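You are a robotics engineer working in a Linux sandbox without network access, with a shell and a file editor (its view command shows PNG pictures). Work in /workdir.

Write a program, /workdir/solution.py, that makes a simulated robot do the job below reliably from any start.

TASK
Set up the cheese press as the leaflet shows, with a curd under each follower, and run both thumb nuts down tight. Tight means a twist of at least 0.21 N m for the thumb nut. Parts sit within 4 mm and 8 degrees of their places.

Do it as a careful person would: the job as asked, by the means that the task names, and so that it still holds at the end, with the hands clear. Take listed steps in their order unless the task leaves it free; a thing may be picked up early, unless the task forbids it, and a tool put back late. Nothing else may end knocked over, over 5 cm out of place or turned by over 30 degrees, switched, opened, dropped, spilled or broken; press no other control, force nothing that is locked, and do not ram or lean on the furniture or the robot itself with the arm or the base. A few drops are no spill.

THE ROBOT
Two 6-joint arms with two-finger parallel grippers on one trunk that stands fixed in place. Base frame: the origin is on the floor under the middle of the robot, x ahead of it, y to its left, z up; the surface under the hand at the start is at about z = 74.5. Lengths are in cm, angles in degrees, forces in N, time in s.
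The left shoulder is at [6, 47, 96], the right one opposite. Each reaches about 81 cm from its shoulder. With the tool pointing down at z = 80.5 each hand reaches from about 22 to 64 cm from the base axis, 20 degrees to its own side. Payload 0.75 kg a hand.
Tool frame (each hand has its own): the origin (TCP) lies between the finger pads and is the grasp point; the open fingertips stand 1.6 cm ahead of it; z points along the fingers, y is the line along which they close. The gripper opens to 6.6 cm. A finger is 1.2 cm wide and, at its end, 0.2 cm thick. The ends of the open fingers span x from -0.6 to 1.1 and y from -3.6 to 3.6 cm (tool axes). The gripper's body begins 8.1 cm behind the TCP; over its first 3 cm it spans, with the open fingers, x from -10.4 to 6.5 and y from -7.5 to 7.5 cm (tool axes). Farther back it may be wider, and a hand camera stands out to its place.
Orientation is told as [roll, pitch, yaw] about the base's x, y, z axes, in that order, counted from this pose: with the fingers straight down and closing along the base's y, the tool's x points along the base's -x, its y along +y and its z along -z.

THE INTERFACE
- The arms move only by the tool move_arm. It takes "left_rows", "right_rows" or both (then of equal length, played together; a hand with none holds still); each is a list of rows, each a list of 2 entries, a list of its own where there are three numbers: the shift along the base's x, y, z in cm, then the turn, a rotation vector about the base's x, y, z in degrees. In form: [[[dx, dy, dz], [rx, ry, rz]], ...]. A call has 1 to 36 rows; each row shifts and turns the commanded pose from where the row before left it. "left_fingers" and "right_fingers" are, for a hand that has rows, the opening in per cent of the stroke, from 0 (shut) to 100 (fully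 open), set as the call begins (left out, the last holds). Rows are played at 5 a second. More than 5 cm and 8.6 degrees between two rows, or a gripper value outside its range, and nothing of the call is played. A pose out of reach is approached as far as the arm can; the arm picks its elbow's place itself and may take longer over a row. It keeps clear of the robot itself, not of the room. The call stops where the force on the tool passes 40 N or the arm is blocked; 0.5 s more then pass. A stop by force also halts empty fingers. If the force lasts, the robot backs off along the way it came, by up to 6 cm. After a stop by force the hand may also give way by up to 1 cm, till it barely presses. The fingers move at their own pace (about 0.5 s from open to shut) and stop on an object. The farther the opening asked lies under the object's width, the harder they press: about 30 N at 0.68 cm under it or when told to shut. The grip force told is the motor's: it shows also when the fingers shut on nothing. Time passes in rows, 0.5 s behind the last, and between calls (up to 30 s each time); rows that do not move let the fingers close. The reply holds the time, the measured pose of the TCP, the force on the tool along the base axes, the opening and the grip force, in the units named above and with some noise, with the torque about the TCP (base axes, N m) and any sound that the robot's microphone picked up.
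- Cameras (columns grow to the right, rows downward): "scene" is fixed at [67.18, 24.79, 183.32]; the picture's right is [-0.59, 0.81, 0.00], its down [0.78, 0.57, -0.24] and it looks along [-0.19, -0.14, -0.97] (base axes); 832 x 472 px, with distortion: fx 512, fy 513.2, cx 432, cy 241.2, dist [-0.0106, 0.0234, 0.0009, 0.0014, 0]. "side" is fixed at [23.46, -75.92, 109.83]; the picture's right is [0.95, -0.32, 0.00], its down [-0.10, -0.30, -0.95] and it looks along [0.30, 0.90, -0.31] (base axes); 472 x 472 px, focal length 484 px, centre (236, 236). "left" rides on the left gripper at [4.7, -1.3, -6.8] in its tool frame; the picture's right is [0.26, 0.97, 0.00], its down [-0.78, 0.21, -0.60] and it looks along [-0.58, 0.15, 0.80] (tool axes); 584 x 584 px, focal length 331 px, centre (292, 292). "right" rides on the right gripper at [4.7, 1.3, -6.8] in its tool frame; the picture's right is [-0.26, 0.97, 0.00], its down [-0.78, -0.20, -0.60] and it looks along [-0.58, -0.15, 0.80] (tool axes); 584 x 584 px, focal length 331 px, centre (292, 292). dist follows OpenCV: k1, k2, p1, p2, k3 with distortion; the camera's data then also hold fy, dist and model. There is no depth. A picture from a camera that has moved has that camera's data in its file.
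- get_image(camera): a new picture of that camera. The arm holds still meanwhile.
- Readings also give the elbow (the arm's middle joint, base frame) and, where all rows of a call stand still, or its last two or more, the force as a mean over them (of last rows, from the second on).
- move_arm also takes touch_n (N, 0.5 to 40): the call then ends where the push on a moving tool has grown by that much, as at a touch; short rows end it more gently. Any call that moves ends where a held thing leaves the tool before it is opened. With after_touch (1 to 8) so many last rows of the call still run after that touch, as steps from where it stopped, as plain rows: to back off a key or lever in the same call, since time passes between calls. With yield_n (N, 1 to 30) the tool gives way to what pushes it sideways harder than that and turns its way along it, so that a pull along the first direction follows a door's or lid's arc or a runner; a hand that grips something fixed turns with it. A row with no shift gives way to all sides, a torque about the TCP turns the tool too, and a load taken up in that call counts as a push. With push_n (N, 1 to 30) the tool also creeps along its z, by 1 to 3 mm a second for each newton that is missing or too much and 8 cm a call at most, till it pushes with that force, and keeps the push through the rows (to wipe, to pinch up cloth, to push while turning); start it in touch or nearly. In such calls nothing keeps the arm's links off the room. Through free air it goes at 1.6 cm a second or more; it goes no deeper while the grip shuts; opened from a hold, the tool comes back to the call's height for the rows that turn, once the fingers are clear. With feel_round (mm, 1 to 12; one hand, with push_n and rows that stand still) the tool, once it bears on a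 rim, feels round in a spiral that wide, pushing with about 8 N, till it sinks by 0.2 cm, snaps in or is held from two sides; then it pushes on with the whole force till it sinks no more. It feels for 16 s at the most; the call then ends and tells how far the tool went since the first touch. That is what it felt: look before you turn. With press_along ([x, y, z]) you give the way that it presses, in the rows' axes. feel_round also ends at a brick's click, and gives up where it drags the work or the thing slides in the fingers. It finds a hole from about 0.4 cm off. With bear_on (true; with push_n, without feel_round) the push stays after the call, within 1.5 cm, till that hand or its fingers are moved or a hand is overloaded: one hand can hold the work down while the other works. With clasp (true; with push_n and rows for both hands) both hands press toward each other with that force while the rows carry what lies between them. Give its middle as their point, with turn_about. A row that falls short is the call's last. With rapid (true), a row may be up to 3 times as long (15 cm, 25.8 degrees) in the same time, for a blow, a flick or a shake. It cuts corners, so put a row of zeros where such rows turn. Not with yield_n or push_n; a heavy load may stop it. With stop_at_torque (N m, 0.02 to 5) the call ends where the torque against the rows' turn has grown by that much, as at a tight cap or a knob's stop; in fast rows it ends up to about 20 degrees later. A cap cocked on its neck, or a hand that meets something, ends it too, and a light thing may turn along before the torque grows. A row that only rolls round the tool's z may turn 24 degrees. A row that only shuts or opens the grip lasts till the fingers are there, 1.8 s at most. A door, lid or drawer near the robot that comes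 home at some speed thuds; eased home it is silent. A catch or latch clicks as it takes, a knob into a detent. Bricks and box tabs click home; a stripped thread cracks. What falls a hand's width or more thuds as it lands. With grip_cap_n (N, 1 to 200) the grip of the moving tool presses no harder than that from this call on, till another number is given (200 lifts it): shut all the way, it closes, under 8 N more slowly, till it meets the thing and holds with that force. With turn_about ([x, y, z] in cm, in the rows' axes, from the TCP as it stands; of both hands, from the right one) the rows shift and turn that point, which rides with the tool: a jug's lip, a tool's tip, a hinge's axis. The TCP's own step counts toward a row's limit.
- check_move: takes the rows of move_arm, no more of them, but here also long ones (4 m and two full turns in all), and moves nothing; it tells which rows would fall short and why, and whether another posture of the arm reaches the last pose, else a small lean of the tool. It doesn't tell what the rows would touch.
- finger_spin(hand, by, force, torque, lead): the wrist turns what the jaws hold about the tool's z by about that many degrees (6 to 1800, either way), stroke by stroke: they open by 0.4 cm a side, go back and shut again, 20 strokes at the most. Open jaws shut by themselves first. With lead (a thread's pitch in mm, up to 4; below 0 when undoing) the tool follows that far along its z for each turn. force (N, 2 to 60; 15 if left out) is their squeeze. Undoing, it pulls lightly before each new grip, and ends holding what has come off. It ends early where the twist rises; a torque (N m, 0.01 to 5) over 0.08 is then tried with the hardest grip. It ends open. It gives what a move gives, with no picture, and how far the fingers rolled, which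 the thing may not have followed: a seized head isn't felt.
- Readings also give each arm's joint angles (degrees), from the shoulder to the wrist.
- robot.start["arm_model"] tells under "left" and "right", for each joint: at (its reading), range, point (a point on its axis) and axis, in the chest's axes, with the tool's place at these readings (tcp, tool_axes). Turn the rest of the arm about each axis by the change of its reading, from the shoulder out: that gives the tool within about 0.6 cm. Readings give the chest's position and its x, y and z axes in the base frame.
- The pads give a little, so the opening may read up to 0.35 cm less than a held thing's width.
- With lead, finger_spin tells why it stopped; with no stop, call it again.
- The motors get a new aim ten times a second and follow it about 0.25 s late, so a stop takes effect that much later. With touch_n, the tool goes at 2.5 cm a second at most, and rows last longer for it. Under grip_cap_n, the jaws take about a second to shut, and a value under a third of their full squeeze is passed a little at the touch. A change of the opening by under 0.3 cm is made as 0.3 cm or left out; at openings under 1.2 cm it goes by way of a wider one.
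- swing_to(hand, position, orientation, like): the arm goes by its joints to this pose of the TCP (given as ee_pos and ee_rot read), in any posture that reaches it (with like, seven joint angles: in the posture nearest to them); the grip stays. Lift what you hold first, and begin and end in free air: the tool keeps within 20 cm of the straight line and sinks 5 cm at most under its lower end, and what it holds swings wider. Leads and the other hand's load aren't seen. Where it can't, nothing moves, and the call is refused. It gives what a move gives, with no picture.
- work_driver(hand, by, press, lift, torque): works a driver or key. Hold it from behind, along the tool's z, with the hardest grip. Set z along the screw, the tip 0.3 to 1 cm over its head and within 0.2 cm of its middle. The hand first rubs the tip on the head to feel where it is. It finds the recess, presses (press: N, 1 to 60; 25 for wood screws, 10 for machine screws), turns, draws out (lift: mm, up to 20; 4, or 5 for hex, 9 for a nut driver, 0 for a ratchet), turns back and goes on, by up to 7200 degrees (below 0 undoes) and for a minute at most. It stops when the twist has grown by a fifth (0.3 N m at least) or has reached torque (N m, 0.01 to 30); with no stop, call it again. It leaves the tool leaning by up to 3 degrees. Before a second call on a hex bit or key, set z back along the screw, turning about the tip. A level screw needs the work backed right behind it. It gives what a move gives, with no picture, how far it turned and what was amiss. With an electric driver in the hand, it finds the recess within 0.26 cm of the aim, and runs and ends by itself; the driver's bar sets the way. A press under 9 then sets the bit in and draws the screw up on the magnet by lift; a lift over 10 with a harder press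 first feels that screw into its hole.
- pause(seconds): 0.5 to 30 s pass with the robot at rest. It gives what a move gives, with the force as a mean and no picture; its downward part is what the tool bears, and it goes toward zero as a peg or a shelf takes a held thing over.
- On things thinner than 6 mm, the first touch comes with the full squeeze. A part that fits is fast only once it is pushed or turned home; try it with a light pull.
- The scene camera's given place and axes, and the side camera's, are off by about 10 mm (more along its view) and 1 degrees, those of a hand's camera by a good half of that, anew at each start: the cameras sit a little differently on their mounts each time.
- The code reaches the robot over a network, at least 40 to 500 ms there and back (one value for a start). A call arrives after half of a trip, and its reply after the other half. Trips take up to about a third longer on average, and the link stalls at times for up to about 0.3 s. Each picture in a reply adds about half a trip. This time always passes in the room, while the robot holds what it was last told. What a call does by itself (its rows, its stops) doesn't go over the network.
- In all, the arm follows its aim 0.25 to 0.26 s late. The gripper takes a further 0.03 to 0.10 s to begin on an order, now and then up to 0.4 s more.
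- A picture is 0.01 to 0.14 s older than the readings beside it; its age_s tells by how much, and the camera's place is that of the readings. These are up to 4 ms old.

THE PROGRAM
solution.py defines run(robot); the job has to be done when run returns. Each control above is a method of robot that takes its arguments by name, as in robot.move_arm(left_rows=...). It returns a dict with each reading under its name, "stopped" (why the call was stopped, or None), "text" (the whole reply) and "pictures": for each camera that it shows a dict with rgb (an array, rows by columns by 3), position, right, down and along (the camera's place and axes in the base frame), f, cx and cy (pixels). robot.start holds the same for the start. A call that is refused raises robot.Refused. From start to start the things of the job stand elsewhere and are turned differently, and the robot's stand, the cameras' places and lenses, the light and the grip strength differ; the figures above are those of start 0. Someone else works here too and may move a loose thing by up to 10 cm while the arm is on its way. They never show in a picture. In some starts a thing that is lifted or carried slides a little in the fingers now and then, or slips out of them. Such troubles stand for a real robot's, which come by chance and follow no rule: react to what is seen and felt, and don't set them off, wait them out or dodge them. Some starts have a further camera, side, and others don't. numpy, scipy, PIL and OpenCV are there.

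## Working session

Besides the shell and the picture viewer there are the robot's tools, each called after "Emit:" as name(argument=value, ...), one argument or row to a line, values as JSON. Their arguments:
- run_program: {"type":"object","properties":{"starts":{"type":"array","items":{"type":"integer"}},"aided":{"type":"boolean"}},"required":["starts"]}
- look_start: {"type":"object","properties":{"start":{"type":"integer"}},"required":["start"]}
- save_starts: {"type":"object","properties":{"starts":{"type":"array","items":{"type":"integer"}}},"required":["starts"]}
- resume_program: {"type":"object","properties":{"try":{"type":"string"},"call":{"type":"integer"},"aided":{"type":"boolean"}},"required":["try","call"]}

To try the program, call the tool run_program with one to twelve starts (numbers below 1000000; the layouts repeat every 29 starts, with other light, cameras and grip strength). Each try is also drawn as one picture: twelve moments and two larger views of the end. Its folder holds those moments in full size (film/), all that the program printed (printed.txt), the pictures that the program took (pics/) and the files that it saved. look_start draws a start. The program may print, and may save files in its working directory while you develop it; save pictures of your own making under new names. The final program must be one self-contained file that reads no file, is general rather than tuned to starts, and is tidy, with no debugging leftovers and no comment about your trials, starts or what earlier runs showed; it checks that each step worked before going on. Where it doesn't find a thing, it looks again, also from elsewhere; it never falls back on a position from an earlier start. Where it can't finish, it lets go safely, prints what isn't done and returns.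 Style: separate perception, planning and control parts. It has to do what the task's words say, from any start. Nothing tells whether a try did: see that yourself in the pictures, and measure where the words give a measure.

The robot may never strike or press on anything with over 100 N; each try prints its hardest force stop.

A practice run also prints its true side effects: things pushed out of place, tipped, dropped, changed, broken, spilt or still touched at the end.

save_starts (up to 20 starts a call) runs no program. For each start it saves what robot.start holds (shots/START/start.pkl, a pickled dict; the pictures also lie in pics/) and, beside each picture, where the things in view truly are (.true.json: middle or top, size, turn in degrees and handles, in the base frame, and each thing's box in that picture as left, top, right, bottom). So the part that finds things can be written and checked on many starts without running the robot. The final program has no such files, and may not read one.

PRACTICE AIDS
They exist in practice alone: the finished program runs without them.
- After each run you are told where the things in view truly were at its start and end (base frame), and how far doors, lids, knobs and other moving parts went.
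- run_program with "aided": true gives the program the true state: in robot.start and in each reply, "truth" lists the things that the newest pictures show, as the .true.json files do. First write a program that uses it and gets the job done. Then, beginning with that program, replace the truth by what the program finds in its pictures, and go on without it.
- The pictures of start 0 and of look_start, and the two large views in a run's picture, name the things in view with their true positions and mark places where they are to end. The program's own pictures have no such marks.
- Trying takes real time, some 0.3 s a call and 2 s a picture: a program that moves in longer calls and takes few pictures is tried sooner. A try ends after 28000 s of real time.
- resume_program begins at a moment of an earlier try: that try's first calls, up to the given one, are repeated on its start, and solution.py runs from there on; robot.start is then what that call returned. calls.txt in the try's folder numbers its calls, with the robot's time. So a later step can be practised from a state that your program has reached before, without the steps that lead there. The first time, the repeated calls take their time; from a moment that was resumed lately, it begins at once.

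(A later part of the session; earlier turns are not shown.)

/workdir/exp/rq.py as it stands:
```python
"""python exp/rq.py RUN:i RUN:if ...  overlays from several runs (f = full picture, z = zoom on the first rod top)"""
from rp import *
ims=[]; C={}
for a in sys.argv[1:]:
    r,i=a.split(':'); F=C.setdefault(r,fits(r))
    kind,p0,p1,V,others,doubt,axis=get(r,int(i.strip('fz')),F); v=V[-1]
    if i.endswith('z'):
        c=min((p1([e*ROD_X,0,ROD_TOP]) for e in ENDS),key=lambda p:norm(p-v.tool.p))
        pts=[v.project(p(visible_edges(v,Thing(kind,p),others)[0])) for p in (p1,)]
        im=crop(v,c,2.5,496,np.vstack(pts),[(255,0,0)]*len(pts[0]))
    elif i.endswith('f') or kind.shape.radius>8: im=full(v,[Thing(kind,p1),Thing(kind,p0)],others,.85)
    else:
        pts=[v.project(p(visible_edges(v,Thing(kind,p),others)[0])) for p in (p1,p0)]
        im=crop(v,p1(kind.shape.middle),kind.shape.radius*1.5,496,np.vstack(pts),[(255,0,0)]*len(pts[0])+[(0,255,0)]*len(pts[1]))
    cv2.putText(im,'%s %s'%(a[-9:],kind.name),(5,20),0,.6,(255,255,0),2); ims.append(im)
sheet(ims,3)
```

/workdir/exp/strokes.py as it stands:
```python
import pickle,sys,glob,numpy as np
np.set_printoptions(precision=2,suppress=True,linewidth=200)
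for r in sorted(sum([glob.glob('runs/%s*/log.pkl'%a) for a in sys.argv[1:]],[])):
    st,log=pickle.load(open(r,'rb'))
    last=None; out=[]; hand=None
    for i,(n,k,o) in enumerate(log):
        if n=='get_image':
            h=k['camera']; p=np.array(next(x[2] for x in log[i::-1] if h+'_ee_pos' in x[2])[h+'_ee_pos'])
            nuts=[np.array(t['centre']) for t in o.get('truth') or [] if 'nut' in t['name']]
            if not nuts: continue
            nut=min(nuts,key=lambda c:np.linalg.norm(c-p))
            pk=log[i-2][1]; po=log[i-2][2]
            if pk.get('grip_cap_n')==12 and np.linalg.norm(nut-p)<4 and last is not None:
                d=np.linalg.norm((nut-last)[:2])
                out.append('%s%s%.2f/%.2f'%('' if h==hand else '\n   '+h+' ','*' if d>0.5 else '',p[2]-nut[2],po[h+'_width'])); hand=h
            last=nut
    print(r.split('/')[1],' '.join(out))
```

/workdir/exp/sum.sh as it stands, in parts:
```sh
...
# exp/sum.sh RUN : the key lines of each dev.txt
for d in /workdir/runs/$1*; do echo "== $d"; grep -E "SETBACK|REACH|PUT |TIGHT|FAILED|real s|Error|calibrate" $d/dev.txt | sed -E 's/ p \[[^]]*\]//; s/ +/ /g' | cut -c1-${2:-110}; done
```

Emit:
run_program(
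  starts=[116,117,118,119,120,121,122,123,124,125,127,128],
  aided=true,
)

```text
start 116: the program ran to its end; ended at 1160 s after 556 calls; force stops 0; side effects: none; picture: runs/047_start116/film.png
truly, at the start (base frame, cm): cheese press base middle [44.9, 11.2, 83.3], turned 101.0 degrees; whey pan middle [66.7, 45.7, 76.3], turned 103.0 degrees; cheese mold middle [47.8, 52.1, 78.5], turned -107.0 degrees; cheese curd middle [54.2, -10.2, 77.5], turned -85.0 degrees; follower middle [36.8, -17.6, 77.3], turned 173.0 degrees; cheese mold middle [60.1, 28.6, 78.5], turned -52.0 degrees; cheese curd middle [55.0, -19.2, 77.5], turned -85.0 degrees; follower middle [41.3, -8.2, 77.7], turned -61.0 degrees; press bar middle [63.2, -17.9, 77.1], turned -85.0 degrees; press spring middle [48.5, 31.5, 77.0], turned 86.0 degrees; press spring middle [42.7, 27.6, 77.0], turned -178.0 degrees; thumb nut middle [57.5, -26.4, 76.3], turned 131.0 degrees; thumb nut middle [41.6, -28.9, 76.3], turned 155.0 degrees; second cheese press parts board middle [52.9, -18.9, 75.4], turned -85.0 degrees; first cheese press parts board middle [53.5, 39.0, 75.6], turned -90.0 degrees
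truly, at the end (base frame, cm): cheese press base middle [29.1, 0.2, 83.3], turned 92.0 degrees; whey pan middle [29.0, 0.3, 77.8], turned -88.0 degrees; cheese mold middle [28.8, 3.9, 80.4], turned 59.0 degrees; cheese curd middle [28.6, 3.8, 79.8], turned -27.0 degrees; follower middle [28.8, 3.9, 84.0], turned -174.0 degrees; cheese mold middle [29.1, -3.5, 80.4], turned -31.0 degrees; cheese curd middle [29.0, -3.6, 79.8], turned -72.0 degrees; follower middle [29.1, -3.5, 84.0], turned -77.0 degrees; press bar middle [29.0, 0.3, 87.1], turned -88.0 degrees; press spring middle [29.5, -9.4, 89.4], turned -51.0 degrees; press spring middle [28.7, 10.0, 89.4], turned 132.0 degrees; thumb nut middle [28.7, 9.9, 91.7], turned -27.0 degrees; thumb nut middle [29.4, -9.5, 91.7], turned -117.0 degrees; first cheese press parts board middle [53.5, 39.0, 75.6], turned -90.0 degrees; second cheese press parts board middle [52.9, -18.9, 75.4], turned -85.0 degrees
The press is set up; the nuts bore 0.33 and 0.34 N m.

start 117: the program ran to its end; ended at 1243 s after 615 calls; force stops 0; side effects: none; picture: runs/047_start117/film.png
truly, at the start (base frame, cm): cheese press base middle [45.1, 4.8, 83.3], turned -76.0 degrees; whey pan middle [64.5, 42.9, 76.3], turned 1.0 degrees; cheese mold middle [51.2, 49.0, 78.2], turned 93.0 degrees; cheese curd middle [55.2, -16.7, 77.5], turned -93.0 degrees; follower middle [38.3, -14.8, 77.5], turned 165.0 degrees; cheese mold middle [48.7, 37.6, 78.5], turned -109.0 degrees; cheese curd middle [54.8, -25.7, 77.5], turned -93.0 degrees; follower middle [47.6, -19.5, 77.7], turned -83.0 degrees; press bar middle [63.2, -25.6, 77.1], turned -93.0 degrees; press spring middle [47.7, 20.6, 77.0], turned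 -150.0 degrees; press spring middle [35.7, 23.1, 76.0], turned 160.0 degrees; thumb nut middle [54.4, -32.6, 76.3], turned -146.0 degrees; thumb nut middle [37.5, -27.9, 75.7], turned -91.0 degrees; second cheese press parts board middle [52.9, -25.2, 75.4], turned -93.0 degrees; first cheese press parts board middle [53.5, 34.0, 75.6], turned -90.0 degrees
truly, at the end (base frame, cm): cheese press base middle [30.2, 3.0, 83.3], turned -88.0 degrees; whey pan middle [30.1, 3.1, 77.8], turned -88.0 degrees; cheese mold middle [29.9, 6.8, 80.4], turned 50.0 degrees; cheese curd middle [29.9, 6.7, 79.8], turned -108.0 degrees; follower middle [29.8, 6.8, 84.0], turned 95.0 degrees; cheese mold middle [30.2, -0.7, 80.4], turned -98.0 degrees; cheese curd middle [30.0, -0.8, 79.8], turned -73.0 degrees; follower middle [30.1, -0.6, 84.0], turned -142.0 degrees; press bar middle [30.2, 3.1, 87.1], turned -88.0 degrees; press spring middle [30.5, -6.6, 89.4], turned 83.0 degrees; press spring middle [30.0, 12.8, 89.4], turned 84.0 degrees; thumb nut middle [30.4, -6.7, 91.7], turned -74.0 degrees; thumb nut middle [29.9, 12.7, 91.7], turned -162.0 degrees; first cheese press parts board middle [53.5, 34.0, 75.6], turned -90.0 degrees; second cheese press parts board middle [52.9, -25.2, 75.4], turned -93.0 degrees
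Setback: the follower is not where it was
The press is set up; the nuts bore 0.34 and 0.34 N m.

start 118: the program ran to its end; ended at 1584 s after 705 calls; force stops 0; side effects: none; picture: runs/047_start118/film.png
truly, at the start (base frame, cm): cheese press base middle [52.4, 2.4, 83.3], turned -172.0 degrees; whey pan middle [60.0, 40.4, 76.3], turned -95.0 degrees; cheese mold middle [49.4, 49.5, 78.1], turned -158.0 degrees; cheese curd middle [62.5, -12.5, 77.5], turned 129.0 degrees; follower middle [43.5, -12.0, 77.7], turned 63.0 degrees; cheese mold middle [50.0, 32.5, 78.5], turned -90.0 degrees; cheese curd middle [55.5, -24.5, 77.5], turned -90.0 degrees; follower middle [47.0, -24.0, 77.7], turned 154.0 degrees; press bar middle [66.0, -32.8, 76.8], turned 99.0 degrees; press spring middle [54.9, 24.8, 77.0], turned 129.0 degrees; press spring middle [35.0, 23.0, 76.0], turned 135.0 degrees; thumb nut middle [51.0, -38.3, 75.8], turned -179.0 degrees; thumb nut middle [44.5, -38.6, 75.5], turned 23.0 degrees; second cheese press parts board middle [53.5, -24.0, 75.4], turned -90.0 degrees; first cheese press parts board middle [53.5, 34.0, 75.6], turned -90.0 degrees
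truly, at the end (base frame, cm): cheese press base middle [31.3, -1.5, 83.3], turned -103.0 degrees; whey pan middle [31.2, -1.4, 77.8], turned -103.0 degrees; cheese mold middle [32.0, 2.2, 80.4], turned 146.0 degrees; cheese curd middle [32.0, 2.0, 79.8], turned 125.0 degrees; follower middle [31.9, 2.1, 84.0], turned 8.0 degrees; cheese mold middle [30.4, -5.1, 80.4], turned 96.0 degrees; cheese curd middle [30.4, -4.9, 79.8], turned -79.0 degrees; follower middle [30.3, -5.0, 84.0], turned 110.0 degrees; press bar middle [31.2, -1.4, 87.1], turned -103.0 degrees; press spring middle [29.1, -10.9, 89.4], turned -21.0 degrees; press spring middle [33.5, 8.0, 89.4], turned 116.0 degrees; thumb nut middle [33.5, 8.0, 91.7], turned 49.0 degrees; thumb nut middle [29.2, -10.9, 91.7], turned 48.0 degrees; first cheese press parts board middle [53.5, 34.0, 75.6], turned -90.0 degrees; second cheese press parts board middle [53.5, -24.0, 75.4], turned -90.0 degrees
Setback: the follower is not where it was
Setback: the thumb nut is not where it was
The press is set up; the nuts bore 0.32 and 0.33 N m.

start 119: the program ran to its end; ended at 1153 s after 570 calls; force stops 0; side effects: none; picture: runs/047_start119/film.png
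truly, at the start (base frame, cm): cheese press base middle [55.6, 4.9, 83.3], turned 72.0 degrees; whey pan middle [64.2, 38.6, 76.3], turned -168.0 degrees; cheese mold middle [50.3, 40.3, 78.5], turned 89.0 degrees; cheese curd middle [53.5, -16.4, 77.5], turned 115.0 degrees; follower middle [43.1, -16.6, 77.7], turned -90.0 degrees; cheese mold middle [57.2, 25.8, 78.5], turned -46.0 degrees; cheese curd middle [55.0, -31.2, 77.5], turned 97.0 degrees; follower middle [35.4, -12.0, 76.7], turned -124.0 degrees; press bar middle [63.8, -24.0, 77.1], turned -90.0 degrees; press spring middle [54.9, 48.6, 76.0], turned 52.0 degrees; press spring middle [40.2, 26.7, 77.0], turned 8.0 degrees; thumb nut middle [55.0, -38.4, 75.8], turned 70.0 degrees; thumb nut middle [40.4, -31.2, 76.3], turned 145.0 degrees; second cheese press parts board middle [53.5, -24.0, 75.4], turned -90.0 degrees; first cheese press parts board middle [53.5, 34.0, 75.6], turned -90.0 degrees
truly, at the end (base frame, cm): cheese press base middle [30.6, 5.3, 83.3], turned 89.0 degrees; whey pan middle [30.5, 5.3, 77.8], turned 89.0 degrees; cheese mold middle [30.6, 8.9, 80.4], turned -106.0 degrees; cheese curd middle [30.3, 1.5, 79.8], turned 108.0 degrees; follower middle [30.6, 9.0, 84.0], turned -155.0 degrees; cheese mold middle [30.4, 1.5, 80.4], turned -41.0 degrees; cheese curd middle [30.6, 9.0, 79.8], turned 43.0 degrees; follower middle [30.4, 1.5, 84.0], turned -127.0 degrees; press bar middle [30.6, 5.4, 87.1], turned -91.0 degrees; press spring middle [30.5, -4.5, 89.4], turned -115.0 degrees; press spring middle [30.8, 14.9, 89.4], turned -144.0 degrees; thumb nut middle [30.8, 15.0, 91.7], turned -119.0 degrees; thumb nut middle [30.4, -4.4, 91.7], turned 153.0 degrees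; first cheese press parts board middle [53.5, 34.0, 75.6], turned -90.0 degrees; second cheese press parts board middle [53.5, -24.0, 75.4], turned -90.0 degrees
The press is set up; the nuts bore 0.32 and 0.32 N m.

start 120: the program ran to its end; ended at 1521 s after 715 calls; force stops 0; side effects: none; picture: runs/047_start120/film.png
truly, at the start (base frame, cm): cheese press base middle [51.2, 5.6, 83.3], turned -21.0 degrees; whey pan middle [68.3, 37.4, 76.2], turned 104.0 degrees; cheese mold middle [48.3, 45.7, 78.5], turned 121.0 degrees; cheese curd middle [52.8, -11.3, 77.5], turned 120.0 degrees; follower middle [44.4, -24.3, 77.7], turned 178.0 degrees; cheese mold middle [50.0, 29.5, 78.5], turned 176.0 degrees; cheese curd middle [52.8, -23.2, 77.5], turned -137.0 degrees; follower middle [34.8, -11.8, 76.7], turned -22.0 degrees; press bar middle [65.9, -34.7, 76.5], turned 101.0 degrees; press spring middle [52.5, 20.9, 77.0], turned 12.0 degrees; press spring middle [36.8, 26.3, 75.4], turned 95.0 degrees; thumb nut middle [53.5, -34.1, 76.3], turned 93.0 degrees; thumb nut middle [43.3, -34.8, 76.3], turned 94.0 degrees; second cheese press parts board middle [52.6, -23.0, 75.4], turned -89.0 degrees; first cheese press parts board middle [53.5, 34.0, 75.6], turned -90.0 degrees
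truly, at the end (base frame, cm): cheese press base middle [30.2, 4.4, 83.3], turned 96.0 degrees; whey pan middle [30.1, 4.5, 77.8], turned -83.0 degrees; cheese mold middle [29.6, 8.1, 80.4], turned -52.0 degrees; cheese curd middle [30.5, 0.6, 79.8], turned 40.0 degrees; follower middle [29.6, 8.2, 84.0], turned 126.0 degrees; cheese mold middle [30.5, 0.8, 80.4], turned 175.0 degrees; cheese curd middle [29.7, 8.2, 79.8], turned -6.0 degrees; follower middle [30.5, 0.8, 84.0], turned -12.0 degrees; press bar middle [30.2, 4.5, 87.1], turned 97.0 degrees; press spring middle [29.0, 14.0, 89.4], turned 76.0 degrees; press spring middle [31.3, -5.2, 89.4], turned -62.0 degrees; thumb nut middle [31.3, -5.2, 91.7], turned 116.0 degrees; thumb nut middle [29.1, 14.0, 91.7], turned 112.0 degrees; first cheese press parts board middle [53.5, 34.0, 75.6], turned -90.0 degrees; second cheese press parts board middle [52.6, -23.0, 75.4], turned -89.0 degrees
Setback: the mold is not where it was
The press is set up; the nuts bore 0.31 and 0.34 N m.

start 121: the program ran to its end; ended at 1150 s after 553 calls; force stops 0; side effects: none; picture: runs/047_start121/film.png
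truly, at the start (base frame, cm): cheese press base middle [49.2, 6.4, 83.3], turned 87.0 degrees; whey pan middle [65.3, 37.9, 76.3], turned 172.0 degrees; cheese mold middle [55.0, 49.7, 78.2], turned 80.0 degrees; cheese curd middle [48.8, -13.8, 77.5], turned -49.0 degrees; follower middle [37.7, -17.2, 77.5], turned -25.0 degrees; cheese mold middle [50.8, 34.0, 78.5], turned -28.0 degrees; cheese curd middle [53.9, -26.0, 77.5], turned 165.0 degrees; follower middle [45.0, -24.6, 77.7], turned -88.0 degrees; press bar middle [64.6, -25.5, 77.1], turned 88.0 degrees; press spring middle [65.3, 23.6, 77.0], turned 138.0 degrees; press spring middle [44.9, 22.1, 77.0], turned -9.0 degrees; thumb nut middle [55.6, -36.4, 76.3], turned -31.0 degrees; thumb nut middle [38.0, -30.2, 75.7], turned -94.0 degrees; second cheese press parts board middle [53.0, -23.9, 75.4], turned -88.0 degrees
truly, at the end (base frame, cm): cheese press base middle [29.5, 1.1, 83.3], turned 87.0 degrees; whey pan middle [29.4, 1.2, 77.8], turned 87.0 degrees; cheese mold middle [29.5, 4.8, 80.4], turned 35.0 degrees; cheese curd middle [29.0, -2.6, 79.8], turned -39.0 degrees; follower middle [29.5, 4.8, 84.0], turned -149.0 degrees; cheese mold middle [29.2, -2.5, 80.4], turned -77.0 degrees; cheese curd middle [29.6, 4.6, 79.8], turned -79.0 degrees; follower middle [29.2, -2.5, 84.0], turned 69.0 degrees; press bar middle [29.5, 1.2, 87.1], turned 87.0 degrees; press spring middle [30.0, 10.9, 89.4], turned 13.0 degrees; press spring middle [29.0, -8.6, 89.4], turned 34.0 degrees; thumb nut middle [29.0, -8.5, 91.7], turned 11.0 degrees; thumb nut middle [29.9, 10.8, 91.7], turned 148.0 degrees; first cheese press parts board middle [52.6, 34.6, 75.6], turned -93.0 degrees; second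 cheese press parts board middle [53.0, -23.9, 75.4], turned -88.0 degrees
The press is set up; the nuts bore 0.32 and 0.38 N m.

start 122: the program ran to its end; ended at 1303 s after 588 calls; force stops 0; side effects: none; picture: runs/047_start122/film.png
truly, at the start (base frame, cm): cheese press base middle [51.0, -4.7, 83.3], turned -15.0 degrees; whey pan middle [61.3, 24.5, 76.3], turned -88.0 degrees; cheese mold middle [47.4, 32.0, 78.5], turned 67.0 degrees; cheese curd middle [50.1, -47.1, 77.5], turned -159.0 degrees; follower middle [44.7, -32.5, 77.7], turned 90.0 degrees; cheese mold middle [50.4, 22.6, 78.5], turned -88.0 degrees; cheese curd middle [53.9, -34.2, 77.5], turned -110.0 degrees; follower middle [37.1, -28.1, 77.3], turned -4.0 degrees; press bar middle [63.1, -31.4, 77.1], turned 93.0 degrees; press spring middle [63.1, 35.4, 77.0], turned 57.0 degrees; press spring middle [43.3, 17.7, 77.0], turned -89.0 degrees; thumb nut middle [57.4, -41.8, 76.3], turned 21.0 degrees; thumb nut middle [37.5, -38.7, 75.3], turned -119.0 degrees; first cheese press parts board middle [53.8, 24.3, 75.6], turned -88.0 degrees; second cheese press parts board middle [53.5, -34.0, 75.4], turned -90.0 degrees
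truly, at the end (base frame, cm): cheese press base middle [30.1, 0.0, 83.3], turned -97.0 degrees; whey pan middle [30.0, 0.0, 77.8], turned 83.0 degrees; cheese mold middle [29.6, -3.8, 80.4], turned -7.0 degrees; cheese curd middle [30.4, 3.6, 79.8], turned -158.0 degrees; follower middle [29.6, -3.8, 84.0], turned 101.0 degrees; cheese mold middle [30.4, 3.6, 80.4], turned 88.0 degrees; cheese curd middle [29.5, -3.7, 79.8], turned -81.0 degrees; follower middle [30.4, 3.5, 84.0], turned -46.0 degrees; press bar middle [30.2, 0.0, 87.1], turned 83.0 degrees; press spring middle [31.3, 9.5, 89.4], turned 25.0 degrees; press spring middle [29.0, -9.7, 89.4], turned -29.0 degrees; thumb nut middle [31.3, 9.6, 91.7], turned -80.0 degrees; thumb nut middle [28.9, -9.6, 91.7], turned -35.0 degrees; second cheese press parts board middle [53.5, -34.0, 75.4], turned -90.0 degrees; first cheese press parts board middle [53.8, 24.3, 75.6], turned -88.0 degrees
The press is set up; the nuts bore 0.32 and 0.33 N m.

start 123: the program ran to its end; ended at 1790 s after 816 calls; force stops 0; side effects: none; picture: runs/047_start123/film.png
truly, at the start (base frame, cm): cheese press base middle [53.1, -5.0, 83.3], turned 38.0 degrees; whey pan middle [66.5, 18.8, 76.3], turned -83.0 degrees; cheese mold middle [57.9, 39.4, 78.1], turned -2.0 degrees; cheese curd middle [60.2, -24.1, 77.5], turned 12.0 degrees; follower middle [39.6, -23.4, 76.7], turned 99.0 degrees; cheese mold middle [54.2, 26.2, 78.5], turned -103.0 degrees; cheese curd middle [61.8, -33.9, 77.5], turned -145.0 degrees; follower middle [46.6, -33.8, 77.7], turned 133.0 degrees; press bar middle [68.8, -34.0, 77.1], turned -90.0 degrees; press spring middle [64.4, 34.8, 77.0], turned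 109.0 degrees; press spring middle [50.3, 14.5, 77.0], turned 173.0 degrees; thumb nut middle [54.9, -48.4, 75.8], turned 109.0 degrees; thumb nut middle [51.5, -43.0, 76.3], turned -90.0 degrees; first cheese press parts board middle [56.9, 24.2, 75.6], turned -89.0 degrees; second cheese press parts board middle [58.5, -34.0, 75.4], turned -90.0 degrees
truly, at the end (base frame, cm): cheese press base middle [31.3, -0.2, 83.3], turned 71.0 degrees; whey pan middle [31.3, -0.2, 77.8], turned -108.0 degrees; cheese mold middle [32.4, 3.3, 80.4], turned 163.0 degrees; cheese curd middle [32.5, 3.1, 79.8], turned -41.0 degrees; follower middle [32.5, 3.4, 84.0], turned -106.0 degrees; cheese mold middle [30.2, -3.7, 80.4], turned -169.0 degrees; cheese curd middle [30.2, -3.9, 79.8], turned 61.0 degrees; follower middle [30.2, -3.7, 84.0], turned 145.0 degrees; press bar middle [31.3, -0.3, 87.1], turned -109.0 degrees; press spring middle [34.4, 8.9, 89.4], turned -156.0 degrees; press spring middle [28.2, -9.4, 89.4], turned 49.0 degrees; thumb nut middle [34.4, 9.0, 91.7], turned -46.0 degrees; thumb nut middle [28.3, -9.4, 91.7], turned -6.0 degrees; second cheese press parts board middle [58.5, -34.0, 75.4], turned -90.0 degrees; first cheese press parts board middle [56.9, 24.2, 75.6], turned -89.0 degrees
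Setback: the base is not where it was
Setback: a move was stopped in row 34 (left hand): the held thing left the tool; the commanded pose is now the measured one
Setback: the base is not where it was
Setback: the mold is not where it was
The press is set up; the nuts bore 0.35 and 0.36 N m.

start 124: the program ran to its end; ended at 1342 s after 678 calls; force stops 0; side effects: none; picture: runs/047_start124/film.png
truly, at the start (base frame, cm): cheese press base middle [51.5, 10.8, 83.3], turned 176.0 degrees; whey pan middle [65.4, 40.1, 76.3], turned -11.0 degrees; cheese mold middle [49.5, 42.3, 78.5], turned -91.0 degrees; cheese curd middle [54.4, -14.3, 77.5], turned -175.0 degrees; follower middle [37.2, -15.5, 77.3], turned -137.0 degrees; cheese mold middle [62.7, 25.0, 78.5], turned -104.0 degrees; cheese curd middle [54.9, -23.3, 77.5], turned 125.0 degrees; follower middle [45.3, -23.9, 77.7], turned -92.0 degrees; press bar middle [63.6, -24.1, 77.1], turned -92.0 degrees; press spring middle [47.5, 21.0, 77.0], turned -172.0 degrees; press spring middle [41.3, 27.4, 77.0], turned 78.0 degrees; thumb nut middle [52.2, -38.0, 75.8], turned 142.0 degrees; thumb nut middle [37.8, -32.5, 75.7], turned 118.0 degrees; second cheese press parts board middle [53.3, -23.7, 75.4], turned -92.0 degrees; first cheese press parts board middle [52.9, 33.7, 75.6], turned -91.0 degrees
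truly, at the end (base frame, cm): cheese press base middle [28.6, 0.8, 83.3], turned -92.0 degrees; whey pan middle [28.5, 0.9, 77.8], turned 88.0 degrees; cheese mold middle [28.6, 4.6, 80.4], turned 32.0 degrees; cheese curd middle [28.2, -2.6, 79.8], turned 69.0 degrees; follower middle [28.6, 4.5, 84.0], turned 101.0 degrees; cheese mold middle [28.3, -2.8, 80.4], turned 96.0 degrees; cheese curd middle [28.5, 4.7, 79.8], turned 42.0 degrees; follower middle [28.4, -2.7, 84.0], turned -89.0 degrees; press bar middle [28.6, 0.8, 87.1], turned -93.0 degrees; press spring middle [28.2, -8.8, 89.4], turned 70.0 degrees; press spring middle [29.0, 10.6, 89.4], turned 18.0 degrees; thumb nut middle [29.0, 10.5, 91.7], turned -32.0 degrees; thumb nut middle [28.2, -8.9, 91.7], turned -166.0 degrees; first cheese press parts board middle [52.9, 33.7, 75.6], turned -91.0 degrees; second cheese press parts board middle [53.3, -23.7, 75.4], turned -92.0 degrees
Setback: a move was out of reach
The press is set up; the nuts bore 0.32 and 0.32 N m.

start 125: the program ran to its end; ended at 1316 s after 633 calls; force stops 0; side effects: none; picture: runs/047_start125/film.png
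truly, at the start (base frame, cm): cheese press base middle [53.7, 9.0, 83.3], turned 2.0 degrees; whey pan middle [70.3, 41.4, 76.3], turned 10.0 degrees; cheese mold middle [53.7, 41.3, 78.5], turned 56.0 degrees; cheese curd middle [64.1, -12.4, 77.5], turned 156.0 degrees; follower middle [47.3, -25.6, 77.7], turned 139.0 degrees; cheese mold middle [55.3, 32.1, 78.5], turned -89.0 degrees; cheese curd middle [59.6, -25.4, 77.5], turned -91.0 degrees; follower middle [41.5, -13.1, 77.3], turned 102.0 degrees; press bar middle [69.2, -34.2, 76.8], turned 85.0 degrees; press spring middle [62.9, 32.5, 77.0], turned -62.0 degrees; press spring middle [48.4, 20.2, 77.0], turned 100.0 degrees; thumb nut middle [59.4, -33.9, 76.3], turned -91.0 degrees; thumb nut middle [44.7, -37.9, 76.3], turned -48.0 degrees; second cheese press parts board middle [57.6, -24.9, 75.4], turned -91.0 degrees
truly, at the end (base frame, cm): cheese press base middle [29.1, 0.6, 83.3], turned 90.0 degrees; whey pan middle [29.1, 0.6, 77.8], turned -90.0 degrees; cheese mold middle [29.0, 4.2, 80.4], turned -132.0 degrees; cheese curd middle [29.0, 4.4, 79.8], turned -119.0 degrees; follower middle [28.9, -3.2, 84.0], turned 152.0 degrees; cheese mold middle [29.0, -3.2, 80.4], turned -148.0 degrees; cheese curd middle [29.0, -3.1, 79.8], turned 70.0 degrees; follower middle [29.0, 4.2, 84.0], turned -179.0 degrees; press bar middle [29.1, 0.7, 87.1], turned 91.0 degrees; press spring middle [29.1, -9.1, 89.4], turned -59.0 degrees; press spring middle [29.0, 10.3, 89.4], turned 77.0 degrees; thumb nut middle [29.0, 10.3, 91.7], turned -73.0 degrees; thumb nut middle [29.1, -9.1, 91.7], turned 16.0 degrees; first cheese press parts board middle [58.8, 33.7, 75.6], turned -89.0 degrees;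 second cheese press parts board middle [57.6, -24.9, 75.4], turned -91.0 degrees
Setback: a move was stopped in row 4 (left hand): the held thing left the tool; the commanded pose is now the measured one
The press is set up; the nuts bore 0.36 and 0.33 N m.

start 127: the program ran to its end; ended at 1297 s after 578 calls; force stops 0; side effects: none; picture: runs/047_start127/film.png
truly, at the start (base frame, cm): cheese press base middle [44.5, 4.4, 83.3], turned 125.0 degrees; whey pan middle [60.2, 31.1, 76.3], turned -179.0 degrees; cheese mold middle [59.2, 47.2, 78.5], turned -116.0 degrees; cheese curd middle [50.1, -14.6, 77.5], turned -52.0 degrees; follower middle [38.3, -14.3, 77.5], turned -134.0 degrees; cheese mold middle [49.1, 46.4, 78.5], turned -142.0 degrees; cheese curd middle [53.0, -23.4, 77.5], turned -163.0 degrees; follower middle [36.5, -25.5, 76.7], turned 3.0 degrees; press bar middle [61.8, -21.3, 77.1], turned -92.0 degrees; press spring middle [47.6, 28.8, 77.0], turned 21.0 degrees; press spring middle [37.3, 20.7, 76.0], turned -177.0 degrees; thumb nut middle [55.6, -35.6, 76.3], turned -44.0 degrees; thumb nut middle [46.9, -36.3, 76.3], turned 98.0 degrees; first cheese press parts board middle [53.5, 34.0, 75.6], turned -90.0 degrees; second cheese press parts board middle [53.5, -24.0, 75.4], turned -90.0 degrees
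truly, at the end (base frame, cm): cheese press base middle [30.2, 2.3, 83.3], turned 83.0 degrees; whey pan middle [30.1, 2.2, 77.8], turned 83.0 degrees; cheese mold middle [29.6, -1.5, 80.4], turned 123.0 degrees; cheese curd middle [29.4, -1.6, 79.8], turned -55.0 degrees; follower middle [30.6, 5.9, 84.0], turned 97.0 degrees; cheese mold middle [30.6, 5.8, 80.4], turned 29.0 degrees; cheese curd middle [30.4, 5.8, 79.8], turned 144.0 degrees; follower middle [29.6, -1.5, 84.0], turned -15.0 degrees; press bar middle [30.2, 2.3, 87.1], turned -97.0 degrees; press spring middle [29.0, -7.4, 89.4], turned -110.0 degrees; press spring middle [31.5, 11.8, 89.4], turned -2.0 degrees; thumb nut middle [31.5, 11.9, 91.7], turned 10.0 degrees; thumb nut middle [28.9, -7.4, 91.7], turned -172.0 degrees; first cheese press parts board middle [53.5, 34.0, 75.6], turned -90.0 degrees; second cheese press parts board middle [53.4, -23.8, 75.4], turned -90.0 degrees
The press is set up; the nuts bore 0.33 and 0.33 N m.

start 128: the program ran to its end; ended at 1227 s after 565 calls; force stops 0; side effects: none; picture: runs/047_start128/film.png
truly, at the start (base frame, cm): cheese press base middle [48.0, 5.3, 83.3], turned 61.0 degrees; whey pan middle [61.0, 34.0, 76.3], turned -90.0 degrees; cheese mold middle [49.1, 41.3, 78.5], turned -69.0 degrees; cheese curd middle [55.7, -16.5, 77.5], turned -94.0 degrees; follower middle [44.0, -16.9, 77.7], turned -3.0 degrees; cheese mold middle [47.7, 32.6, 78.5], turned 94.0 degrees; cheese curd middle [55.0, -25.5, 77.5], turned -94.0 degrees; follower middle [36.4, -20.7, 76.7], turned 78.0 degrees; press bar middle [50.0, -31.2, 76.7], turned 176.0 degrees; press spring middle [68.7, 35.3, 76.0], turned 58.0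 degrees; press spring middle [36.0, 23.0, 76.0], turned 168.0 degrees; thumb nut middle [54.2, -38.1, 76.3], turned -122.0 degrees; thumb nut middle [43.9, -38.5, 75.8], turned 140.0 degrees; second cheese press parts board middle [53.1, -24.8, 75.4], turned -94.0 degrees; first cheese press parts board middle [53.5, 34.0, 75.6], turned -90.0 degrees
truly, at the end (base frame, cm): cheese press base middle [30.3, -0.1, 83.3], turned 89.0 degrees; whey pan middle [30.3, -0.1, 77.8], turned 89.0 degrees; cheese mold middle [30.2, -3.9, 80.4], turned 152.0 degrees; cheese curd middle [30.4, 3.3, 79.8], turned -35.0 degrees; follower middle [30.3, 3.5, 84.0], turned 164.0 degrees; cheese mold middle [30.3, 3.5, 80.4], turned -170.0 degrees; cheese curd middle [30.2, -3.9, 79.8], turned -89.0 degrees; follower middle [30.1, -4.0, 84.0], turned 65.0 degrees; press bar middle [30.4, -0.1, 87.1], turned -91.0 degrees; press spring middle [30.1, -9.8, 89.4], turned -84.0 degrees; press spring middle [30.6, 9.6, 89.4], turned 172.0 degrees; thumb nut middle [30.1, -9.8, 91.7], turned -77.0 degrees; thumb nut middle [30.6, 9.6, 91.7], turned -27.0 degrees; first cheese press parts board middle [53.5, 34.0, 75.6], turned -90.0 degrees; second cheese press parts board middle [53.1, -24.8, 75.4], turned -94.0 degrees
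The press is set up; the nuts bore 0.32 and 0.35 N m.
```

```bash
cd /workdir && export OMP_NUM_THREADS=1 && python exp/strokes.py 047_; cat exp/ctx.sh; for s in 123 124 117 118 120; do echo "=== $s"; grep -B7 "SETBACK" runs/047_start$s/dev.txt | sed -E 's/ +/ /g' | cut -c1-190; done
```

```text
047_start116 
   right 0.62/3.03 0.71/3.06 0.82/3.06 0.92/3.06 0.74/3.06 0.82/3.06 0.56/3.12 0.59/3.06 
   left 0.82/3.06 0.90/3.06 0.78/3.06 0.91/3.06 0.87/3.06 0.88/3.06 0.77/3.15 0.84/3.06
047_start117 
   right 0.76/3.15 0.87/3.12 0.87/3.06 0.59/3.06 0.69/3.06 0.80/3.06 0.65/3.12 0.67/3.06 
   left 0.67/3.15 0.75/3.15 0.85/3.12 0.67/3.06 0.75/3.06 0.84/3.06 0.84/3.15 0.76/3.06
047_start118 
   right 0.91/2.97 1.35/3.12 1.33/3.10 1.33/3.06 1.34/3.04 1.23/3.06 1.17/3.12 1.11/3.06 
   left 0.84/3.04 0.70/3.04 0.86/3.06 0.99/3.06 0.65/3.04 0.79/3.06 0.69/3.10 0.64/3.06
047_start119 
   right 0.54/3.04 0.64/3.04 0.70/3.04 0.48/3.04 0.50/3.04 0.57/3.04 0.48/3.13 0.51/3.04 
   left 0.62/3.04 0.94/3.04 0.93/3.04 0.91/3.04 0.87/3.04 0.82/3.04 0.89/3.13 0.87/3.04
047_start120 
   left 0.59/3.13 0.70/3.13 0.78/3.04 0.69/3.04 0.86/3.04 0.86/3.04 0.76/3.13 0.74/3.04 
   right 0.25/3.10 0.75/3.04 0.62/3.04 0.35/3.04 0.54/3.07 0.68/3.04 0.77/3.13 0.44/3.07
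047_start121 
   right 1.16/3.14 1.19/3.14 1.06/3.07 1.06/3.06 1.19/3.06 1.00/3.06 1.05/3.12 1.08/3.06 
   left 0.81/3.06 0.87/3.06 0.93/3.06 1.07/3.06 0.81/3.06 0.78/3.06 0.88/3.14 0.92/3.06
047_start122 
   right 0.70/3.05 0.80/3.05 0.96/3.05 1.07/3.05 0.97/3.05 0.95/3.05 0.95/3.13 0.97/3.05 
   left 0.70/3.13 0.76/3.08 0.88/3.05 1.03/3.05 0.85/3.05 0.95/3.05 0.76/3.13 0.77/3.05
047_start123 
   right 0.58/3.04 0.60/3.04 0.68/3.04 0.82/3.05 0.87/3.05 0.95/3.05 0.90/3.14 0.93/3.07 
   left 0.64/3.12 1.12/3.14 1.02/3.14 1.06/3.11 1.04/3.09 1.01/3.07 1.09/3.14 1.01/3.05
047_start124 
   left 0.60/3.06 0.76/3.06 0.82/3.06 0.92/3.06 0.73/3.04 0.70/3.06 0.74/3.13 0.76/3.04 
   right 0.55/3.12 0.53/3.04 0.57/3.04 0.69/3.06 0.32/3.04 0.56/3.04 0.86/3.09 0.39/3.09
047_start125 
   right 0.58/3.12 0.66/3.12 0.77/3.08 0.74/3.06 0.98/3.06 0.82/3.06 0.87/3.13 0.87/3.06 
   left 0.55/3.15 0.69/3.13 0.77/3.09 0.86/3.06 0.70/3.06 0.73/3.06 0.75/3.15 0.71/3.06
047_start127 
   right 0.80/3.10 0.93/3.06 1.01/3.06 0.82/3.06 0.91/3.06 1.01/3.06 0.71/3.12 0.75/3.04 
   left 0.86/3.12 0.94/3.10 1.04/3.06 1.04/3.06 1.08/3.06 0.95/3.06 1.01/3.12 1.06/3.06
047_start128 
   right 1.14/3.10 1.21/3.13 1.27/3.04 1.15/3.04 1.25/3.04 1.04/3.04 1.15/3.10 1.17/3.04 
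   left 1.04/3.04 1.13/3.04 1.27/3.04 1.08/3.04 1.15/3.04 1.07/3.04 1.15/3.13 1.16/3.04
#!/bin/bash
# exp/ctx.sh RUN N : N lines before each setback
grep -v "stopped: None" /workdir/runs/$1/dev.txt | grep -B${2:-12} SETBACK | sed -E 's/ +/ /g' | cut -c1-170
=== 123
 play [92 229s] left rows 5 free False at [61.61 18.05 77.64] off [ 0.07 -0. -0.18] F [19.2, -8.0, 1.5]
 width [(0.28, 23.2)]
 fit#18 whey pan n1 sup 0.63 k13/14 moved [ 0.08 -0.24 0.23] turned [-0.6 -2.7 -0.7] tilt 2.8 at [65.99 18.47 78.56]
[95 232s] PUT whey pan lean 10 roll 2 p [0.05 4.47 2.22] to [30.96 -0.12 76.93] cost 1.9
 play [97 244s] left rows 34 free True at [26.73 1.39 82.59] off [-0.03 -0. -0.48] F [1.6, -3.4, -1.8]
 fit#19 whey pan n1 sup 0.34 k5/14 moved [0.01 0.04 0.04] turned [-0.4 -0.3 0.2] tilt 0.2 at [30.94 0.08 81.2 ]
 fit#20 base n1 sup 0.14 k-1/14 moved [0. 0. 0.] turned [0. 0. 0.] tilt 0.2 at [30.94 -0.12 83.25] FAILED
[98 244s] SETBACK the base is not where it was
checkpoint 98 time 243.9 cpu 76
[99 248s] PUT whey pan lean 9 roll 2 p [0.02 4.46 2.21] to [46. 48. 74.5] RELAY cost 0.5
 !call 100 move_arm t 257.1 stopped: stopped in row 34 (left hand): the held thing left the tool; the commanded pose is now the 
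[101 258s] SETBACK a move was stopped in row 34 (left hand): the held thing left the tool; the commanded pose is now the measured one
--
 width [(0.27, 23.0)]
 fit#36 whey pan n1 sup 0.53 k0/14 moved [ 0.16 0.03 -0.01] turned [-0.8 0. -0.6] tilt 0.5 at [45.79 45.14 77.29]
[154 383s] PUT whey pan lean 10 roll 1 p [-0.15 4.39 2.25] to [30.93 -0.06 76.91] cost 0.9
 fit#37 whey pan n1 sup 0.33 k8/14 moved [-0.04 0.01 0.01] turned [-0.6 0.3 0.3] tilt 0.5 at [30.79 0.03 81.51]
 fit#38 base n1 sup 0.37 k0/14 moved [-0.02 0.01 0. ] turned [ 0. 0. -0.] tilt 0.2 at [30.89 -0.06 83.25]
 fit#39 whey pan n1 sup 0.35 k0/14 moved [0.05 0.03 0.11] turned [-0.6 -1.5 0.3] tilt 1.6 at [30.84 0.29 79.62]
 fit#40 base n2 sup 0.19 k-1/14 moved [0. 0. 0.] turned [0. 0. 0.] tilt 0.2 at [30.89 -0.06 83.25] FAILED
[159 400s] SETBACK the base is not where it was
--
 play [253 623s] left rows 4 free False at [27.01 -1.89 83.33] off [ 0.02 -0.19 0.53] F [-2.2, 3.0, 1.4]
 fit#73 base n1 sup 0.51 k8/14 moved [-0.05 0.01 0. ] turned [-0. -0. -0.2] tilt 0.0 at [30.84 0.15 83.2 ]
 fit#74 mold n1 sup 0.67 k1/2 moved [-0.04 0.19 0.21] turned [ 0. -0. 0.] tilt 0.0 at [29.68 -3.18 80.42]
 PUT off [0.17 0.03 0.2 ] tilt 0.0
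checkpoint 257 time 628.3 cpu 148
[257 628s] REACH left mold lean 15 roll 0 p [0.08 2.95 5.95] cost 0.0 tool tilt 0
 fit#75 mold n1 sup 0.20 k-1/14 moved [0. 0. 0.] turned [0. 0. 0.] tilt 14.6 at [57.53 39.3 78.11] FAILED
[261 641s] SETBACK the mold is not where it was
=== 124
 settle left: 1 calls, miss 0.18 -> 0.14 off [ 0.13 -0.08 0.07] rot [-0.1 -0.3 -0.2]
 play [66 157s] left rows 5 free False at [53.02 8.54 85.7 ] off [ 0.05 -0.02 -0.05] F [9.1, -7.2, 0.3]
[66 157s] REACH right base lean 15 roll 0 p [ 9.65 -0.09 11.55] cost 0.0 tool tilt 15
 play [68 163s] right rows 24 free True at [32.45 7.03 92.62] off [-0.16 -0.44 0.11] F [-1.4, -4.0, -0.6]
 fit#9 base n1 sup 0.69 k0/2 moved [0.08 0.17 0.01] turned [-0. -0. -0.4] tilt 0.2 at [43.28 8.98 83.04]
 fit#10 base n1 sup 0.70 k0/2 moved [0.01 0.01 0. ] turned [-0. 0. -0.] tilt 0.2 at [43.29 8.99 83.04]
 !call 70 move_arm t 164.8 stopped: {'right hand out of reach, approached as far as the arm can': 'row 1 (row 1: the arm would meet the other arm; short by 0.6 cm and 0.0 degrees)'}
[71 166s] SETBACK a move was out of reach
=== 117
 fit#76 base n1 sup 0.70 k0/2 moved [-0.04 -0.01 0.01] turned [ 0. -0. 0.] tilt 0.1 at [30.09 3.04 83.05]
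 fit#77 mold n1 sup 0.90 k0/1 moved [ 0.02 0.01 -0.02] turned [-0.2 0. -0. ] tilt 0.4 at [30.24 -0.64 80.25]
 fit#78 follower n1 sup 0.72 k0/2 moved [ 0.01 0.07 -0.04] turned [ 0.1 -0.1 -0. ] tilt 0.2 at [30.26 -0.56 83.94]
 PUT off [ 0.07 -0.02 -0.03] tilt 0.2
checkpoint 223 time 445.2 cpu 100
[223 445s] REACH right follower lean 15 roll 0 p [0.19 0. 3.66] cost 0.1 tool tilt 9
 fit#79 follower n1 sup 0.09 k-1/14 moved [0. 0. 0.] turned [0. 0. 0.] tilt 22.9 at [ 38.35 -14.79 77.52] FAILED
[227 459s] SETBACK the follower is not where it was
=== 118
 fit#73 mold n1 sup 0.60 k0/1 moved [-0.05 -0.16 -0.03] turned [ 0.5 -0.6 -0. ] tilt 0.9 at [32.56 1.64 80.52]
 fit#74 curd n1 sup 0.68 k1/2 moved [-0.11 -0.34 0.14] turned [ 0.6 1.6 -0. ] tilt 1.7 at [32.48 1.41 80.08]
 PUT off [-0.2 -0.07 0.1 ] tilt 1.7
checkpoint 230 time 526.1 cpu 155
[230 526s] REACH right follower lean 0 roll 0 p [0.3 0. 3.6] cost 0.0 tool tilt 0
 fit#75 follower n1 sup 0.38 k0/14 moved [ 0.01 0. -0.01] turned [-0. 0.1 -0. ] tilt 0.1 at [ 46.89 -24.29 77.8 ]
 fit#76 follower n2 sup 0.20 k-1/14 moved [0. 0. 0.] turned [0. 0. 0.] tilt 0.1 at [ 46.89 -24.29 77.8 ] FAILED
[235 538s] SETBACK the follower is not where it was
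--
 roll 232.4 open 0.0 -> j6 159.5 twist -0.01 w 2.99 F [1.3, -3.0, 4.1]
 fit#153 base n1 sup 0.76 k0/2 moved [-0.02 0.03 -0.02] turned [ 0. -0. 0.1] tilt 0.2 at [31.6 -1.99 83.3 ]
 fit#154 thumb nut n1 sup 0.62 k1/2 moved [ 0.08 -0.09 0.04] turned [ 3.7 1.1 -0. ] tilt 2.1 at [ 29.15 -11.44 92.54]
 PUT off [-0.05 -0.08 0.07] tilt 2.1
checkpoint 440 time 988.0 cpu 263
[440 988s] REACH right thumb nut lean 30 roll 0 p [0.54 0.41 2.27] cost 2.8 tool tilt 19
 fit#155 thumb nut n1 sup 0.34 k-1/14 moved [0. 0. 0.] turned [0. 0. 0.] tilt 24.6 at [ 51.04 -38.52 75.3 ] FAILED
[444 1002s] SETBACK the thumb nut is not where it was
=== 120
 play [257 561s] right rows 5 free False at [ 35.8 -11.81 77.87] off [0.11 0.06 0.07] F [-2.9, -2.5, 0.1]
 width [(2.46, 22.2)]
 fit#87 follower n1 sup 0.62 k1/2 moved [-0.02 0.01 0.13] turned [-0.3 -0.2 -0. ] tilt 0.6 at [ 35.83 -11.35 79.04]
[260 565s] PUT follower lean 15 roll -0 p [0.35 0.02 3.42] to [31.57 1.42 81.58] cost 0.5
 fit#88 follower n1 sup 0.55 k4/14 moved [ 0.02 -0.02 0.02] turned [-0.6 -0.4 -0. ] tilt 1.0 at [31.67 1.24 88.42]
 fit#89 base n1 sup 0.66 k0/2 moved [-0.01 -0. 0.02] turned [-0. -0. -0.1] tilt 0.1 at [31.29 5.07 83.02]
 fit#90 mold n1 sup 0.00 k-1/13 moved [0. 0. 0.] turned [0. 0. 0.] tilt 0.3 at [31.57 1.4 80.15] FAILED
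[263 581s] SETBACK the mold is not where it was
```

```bash
cd /workdir && export OMP_NUM_THREADS=1 && python exp/rq.py 047_start123:20 047_start123:40 047_start120:90 047_start118:155 2>&1 | tail -12; grep -A32 "SETBACK the mold is not" runs/047_start120/dev.txt | sed -E 's/ +/ /g' | cut -c1-170
```

```text
[263 581s] SETBACK the mold is not where it was
checkpoint 263 time 580.6 cpu 119
[264 584s] PUT follower lean 15 roll -0 p [0.37 0.01 3.41] to [ 32. -16. 74.5] RELAY cost 0.4
 play [267 600s] right rows 8 free False at [ 32.46 -15.98 78.38] off [0.09 0.01 0.57] F [-3.4, -4.3, 7.9]
 play [268 601s] right rows 3 free False at [ 32.47 -15.95 78.37] off [0.1 0.04 0.57] F [-3.0, -3.5, 8.1]
 play [269 603s] right rows 3 free False at [ 32.47 -15.94 78.36] off [0.11 0.05 0.56] F [-3.3, -5.0, 7.7]
 fit#91 follower n1 sup 0.67 k1/2 moved [-0.03 -0.02 -0.15] turned [-0.3 -0. -0. ] tilt 0.3 at [ 32.08 -15.97 76.6 ]
 PUT off [ 0.08 0.02 -0.15] tilt 0.3
 play [282 628s] left rows 27 free True at [34.7 1.82 99.05] off [0.38 0.09 0.44] F [5.6, -9.2, 4.1]
 fit#92 press n6 sup 0.56 k8/14 moved [ 0.01 -0.25 0.02] turned [ 0. -0. 0.3] tilt 0.1 at [31.3 4.82 83.04]
 fit#93 follower n6 sup 0.56 k0/2 moved [0.05 0.03 0.03] turned [ 0.1 -0.2 0. ] tilt 0.3 at [ 32.13 -15.94 76.62]
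 fit#94 bar n6 sup 0.66 k0/2 moved [ 0. 0.01 -0. ] turned [ 0.1 -0.1 0. ] tilt 5.9 at [ 66.71 -34.37 76.47]
 fit#95 spring n6 sup 0.77 k1/2 moved [-0. -0. 0.] turned [-0.5 -0.2 0. ] tilt 0.5 at [53.19 21.2 76.96]
 fit#96 spring n6 sup 0.57 k0/2 moved [ 0.01 0.01 -0.02] turned [-0. 0. 0.6] tilt 88.4 at [37.49 26.53 75.44]
 fit#97 thumb nut n5 sup 0.77 k0/2 moved [ 0.01 0.01 -0.02] turned [-0.1 0.3 -0. ] tilt 0.3 at [ 44.03 -34.43 76.32]
 fit#98 thumb nut n6 sup 0.79 k0/2 moved [ 0.01 -0. -0. ] turned [-0.1 0.2 -0.1] tilt 0.2 at [ 54.23 -33.74 76.27]
 fit#99 follower n5 sup 0.56 k13/14 moved [-0.02 -0.06 0.15] turned [ 0.8 -0.2 0. ] tilt 0.7 at [30.83 8.58 83.99]
 fit#100 curd n5 sup 0.59 k0/2 moved [ 0.01 -0.01 0.04] turned [ 0.2 -0.3 -0. ] tilt 0.2 at [31.53 0.93 79.67]
 base [31.3 4.82 83.04] yaw -85 tilt 0 sup 0.58
 board [ 53.42 -22.66 74.91] yaw 91 tilt 0 sup 0.59
 board [54.07 34.35 74.91] yaw 90 tilt 0 sup 0.58
 leaflet [72.85 5.41 77.98] yaw -89 tilt 60 sup 0.61
 whey pan [31.23 4.77 77.38] yaw -85 tilt 0 sup 0.57
 mold [31.6 1.15 80.17] yaw -70 tilt 0 sup 0.66
 mold [30.8 8.51 80.19] yaw -100 tilt 0 sup 0.66
 curd [30.9 8.66 79.65] yaw 65 tilt 1 sup 0.50
 curd [31.52 0.95 79.64] yaw -40 tilt 0 sup 0.50
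 follower [ 32.13 -15.94 76.62] yaw 0 tilt 0 sup 0.51
 follower [30.85 8.65 83.85] yaw 65 tilt 0 sup 0.50
 bar [ 66.71 -34.37 76.47] yaw -80 tilt 6 sup 0.58
 spring [53.19 21.2 76.96] yaw 165 tilt 1 sup 0.71
 spring [37.49 26.53 75.44] yaw 5 tilt 88 sup 0.54
 thumb nut [ 44.03 -34.43 76.32] yaw 71 tilt 0 sup 0.72
```

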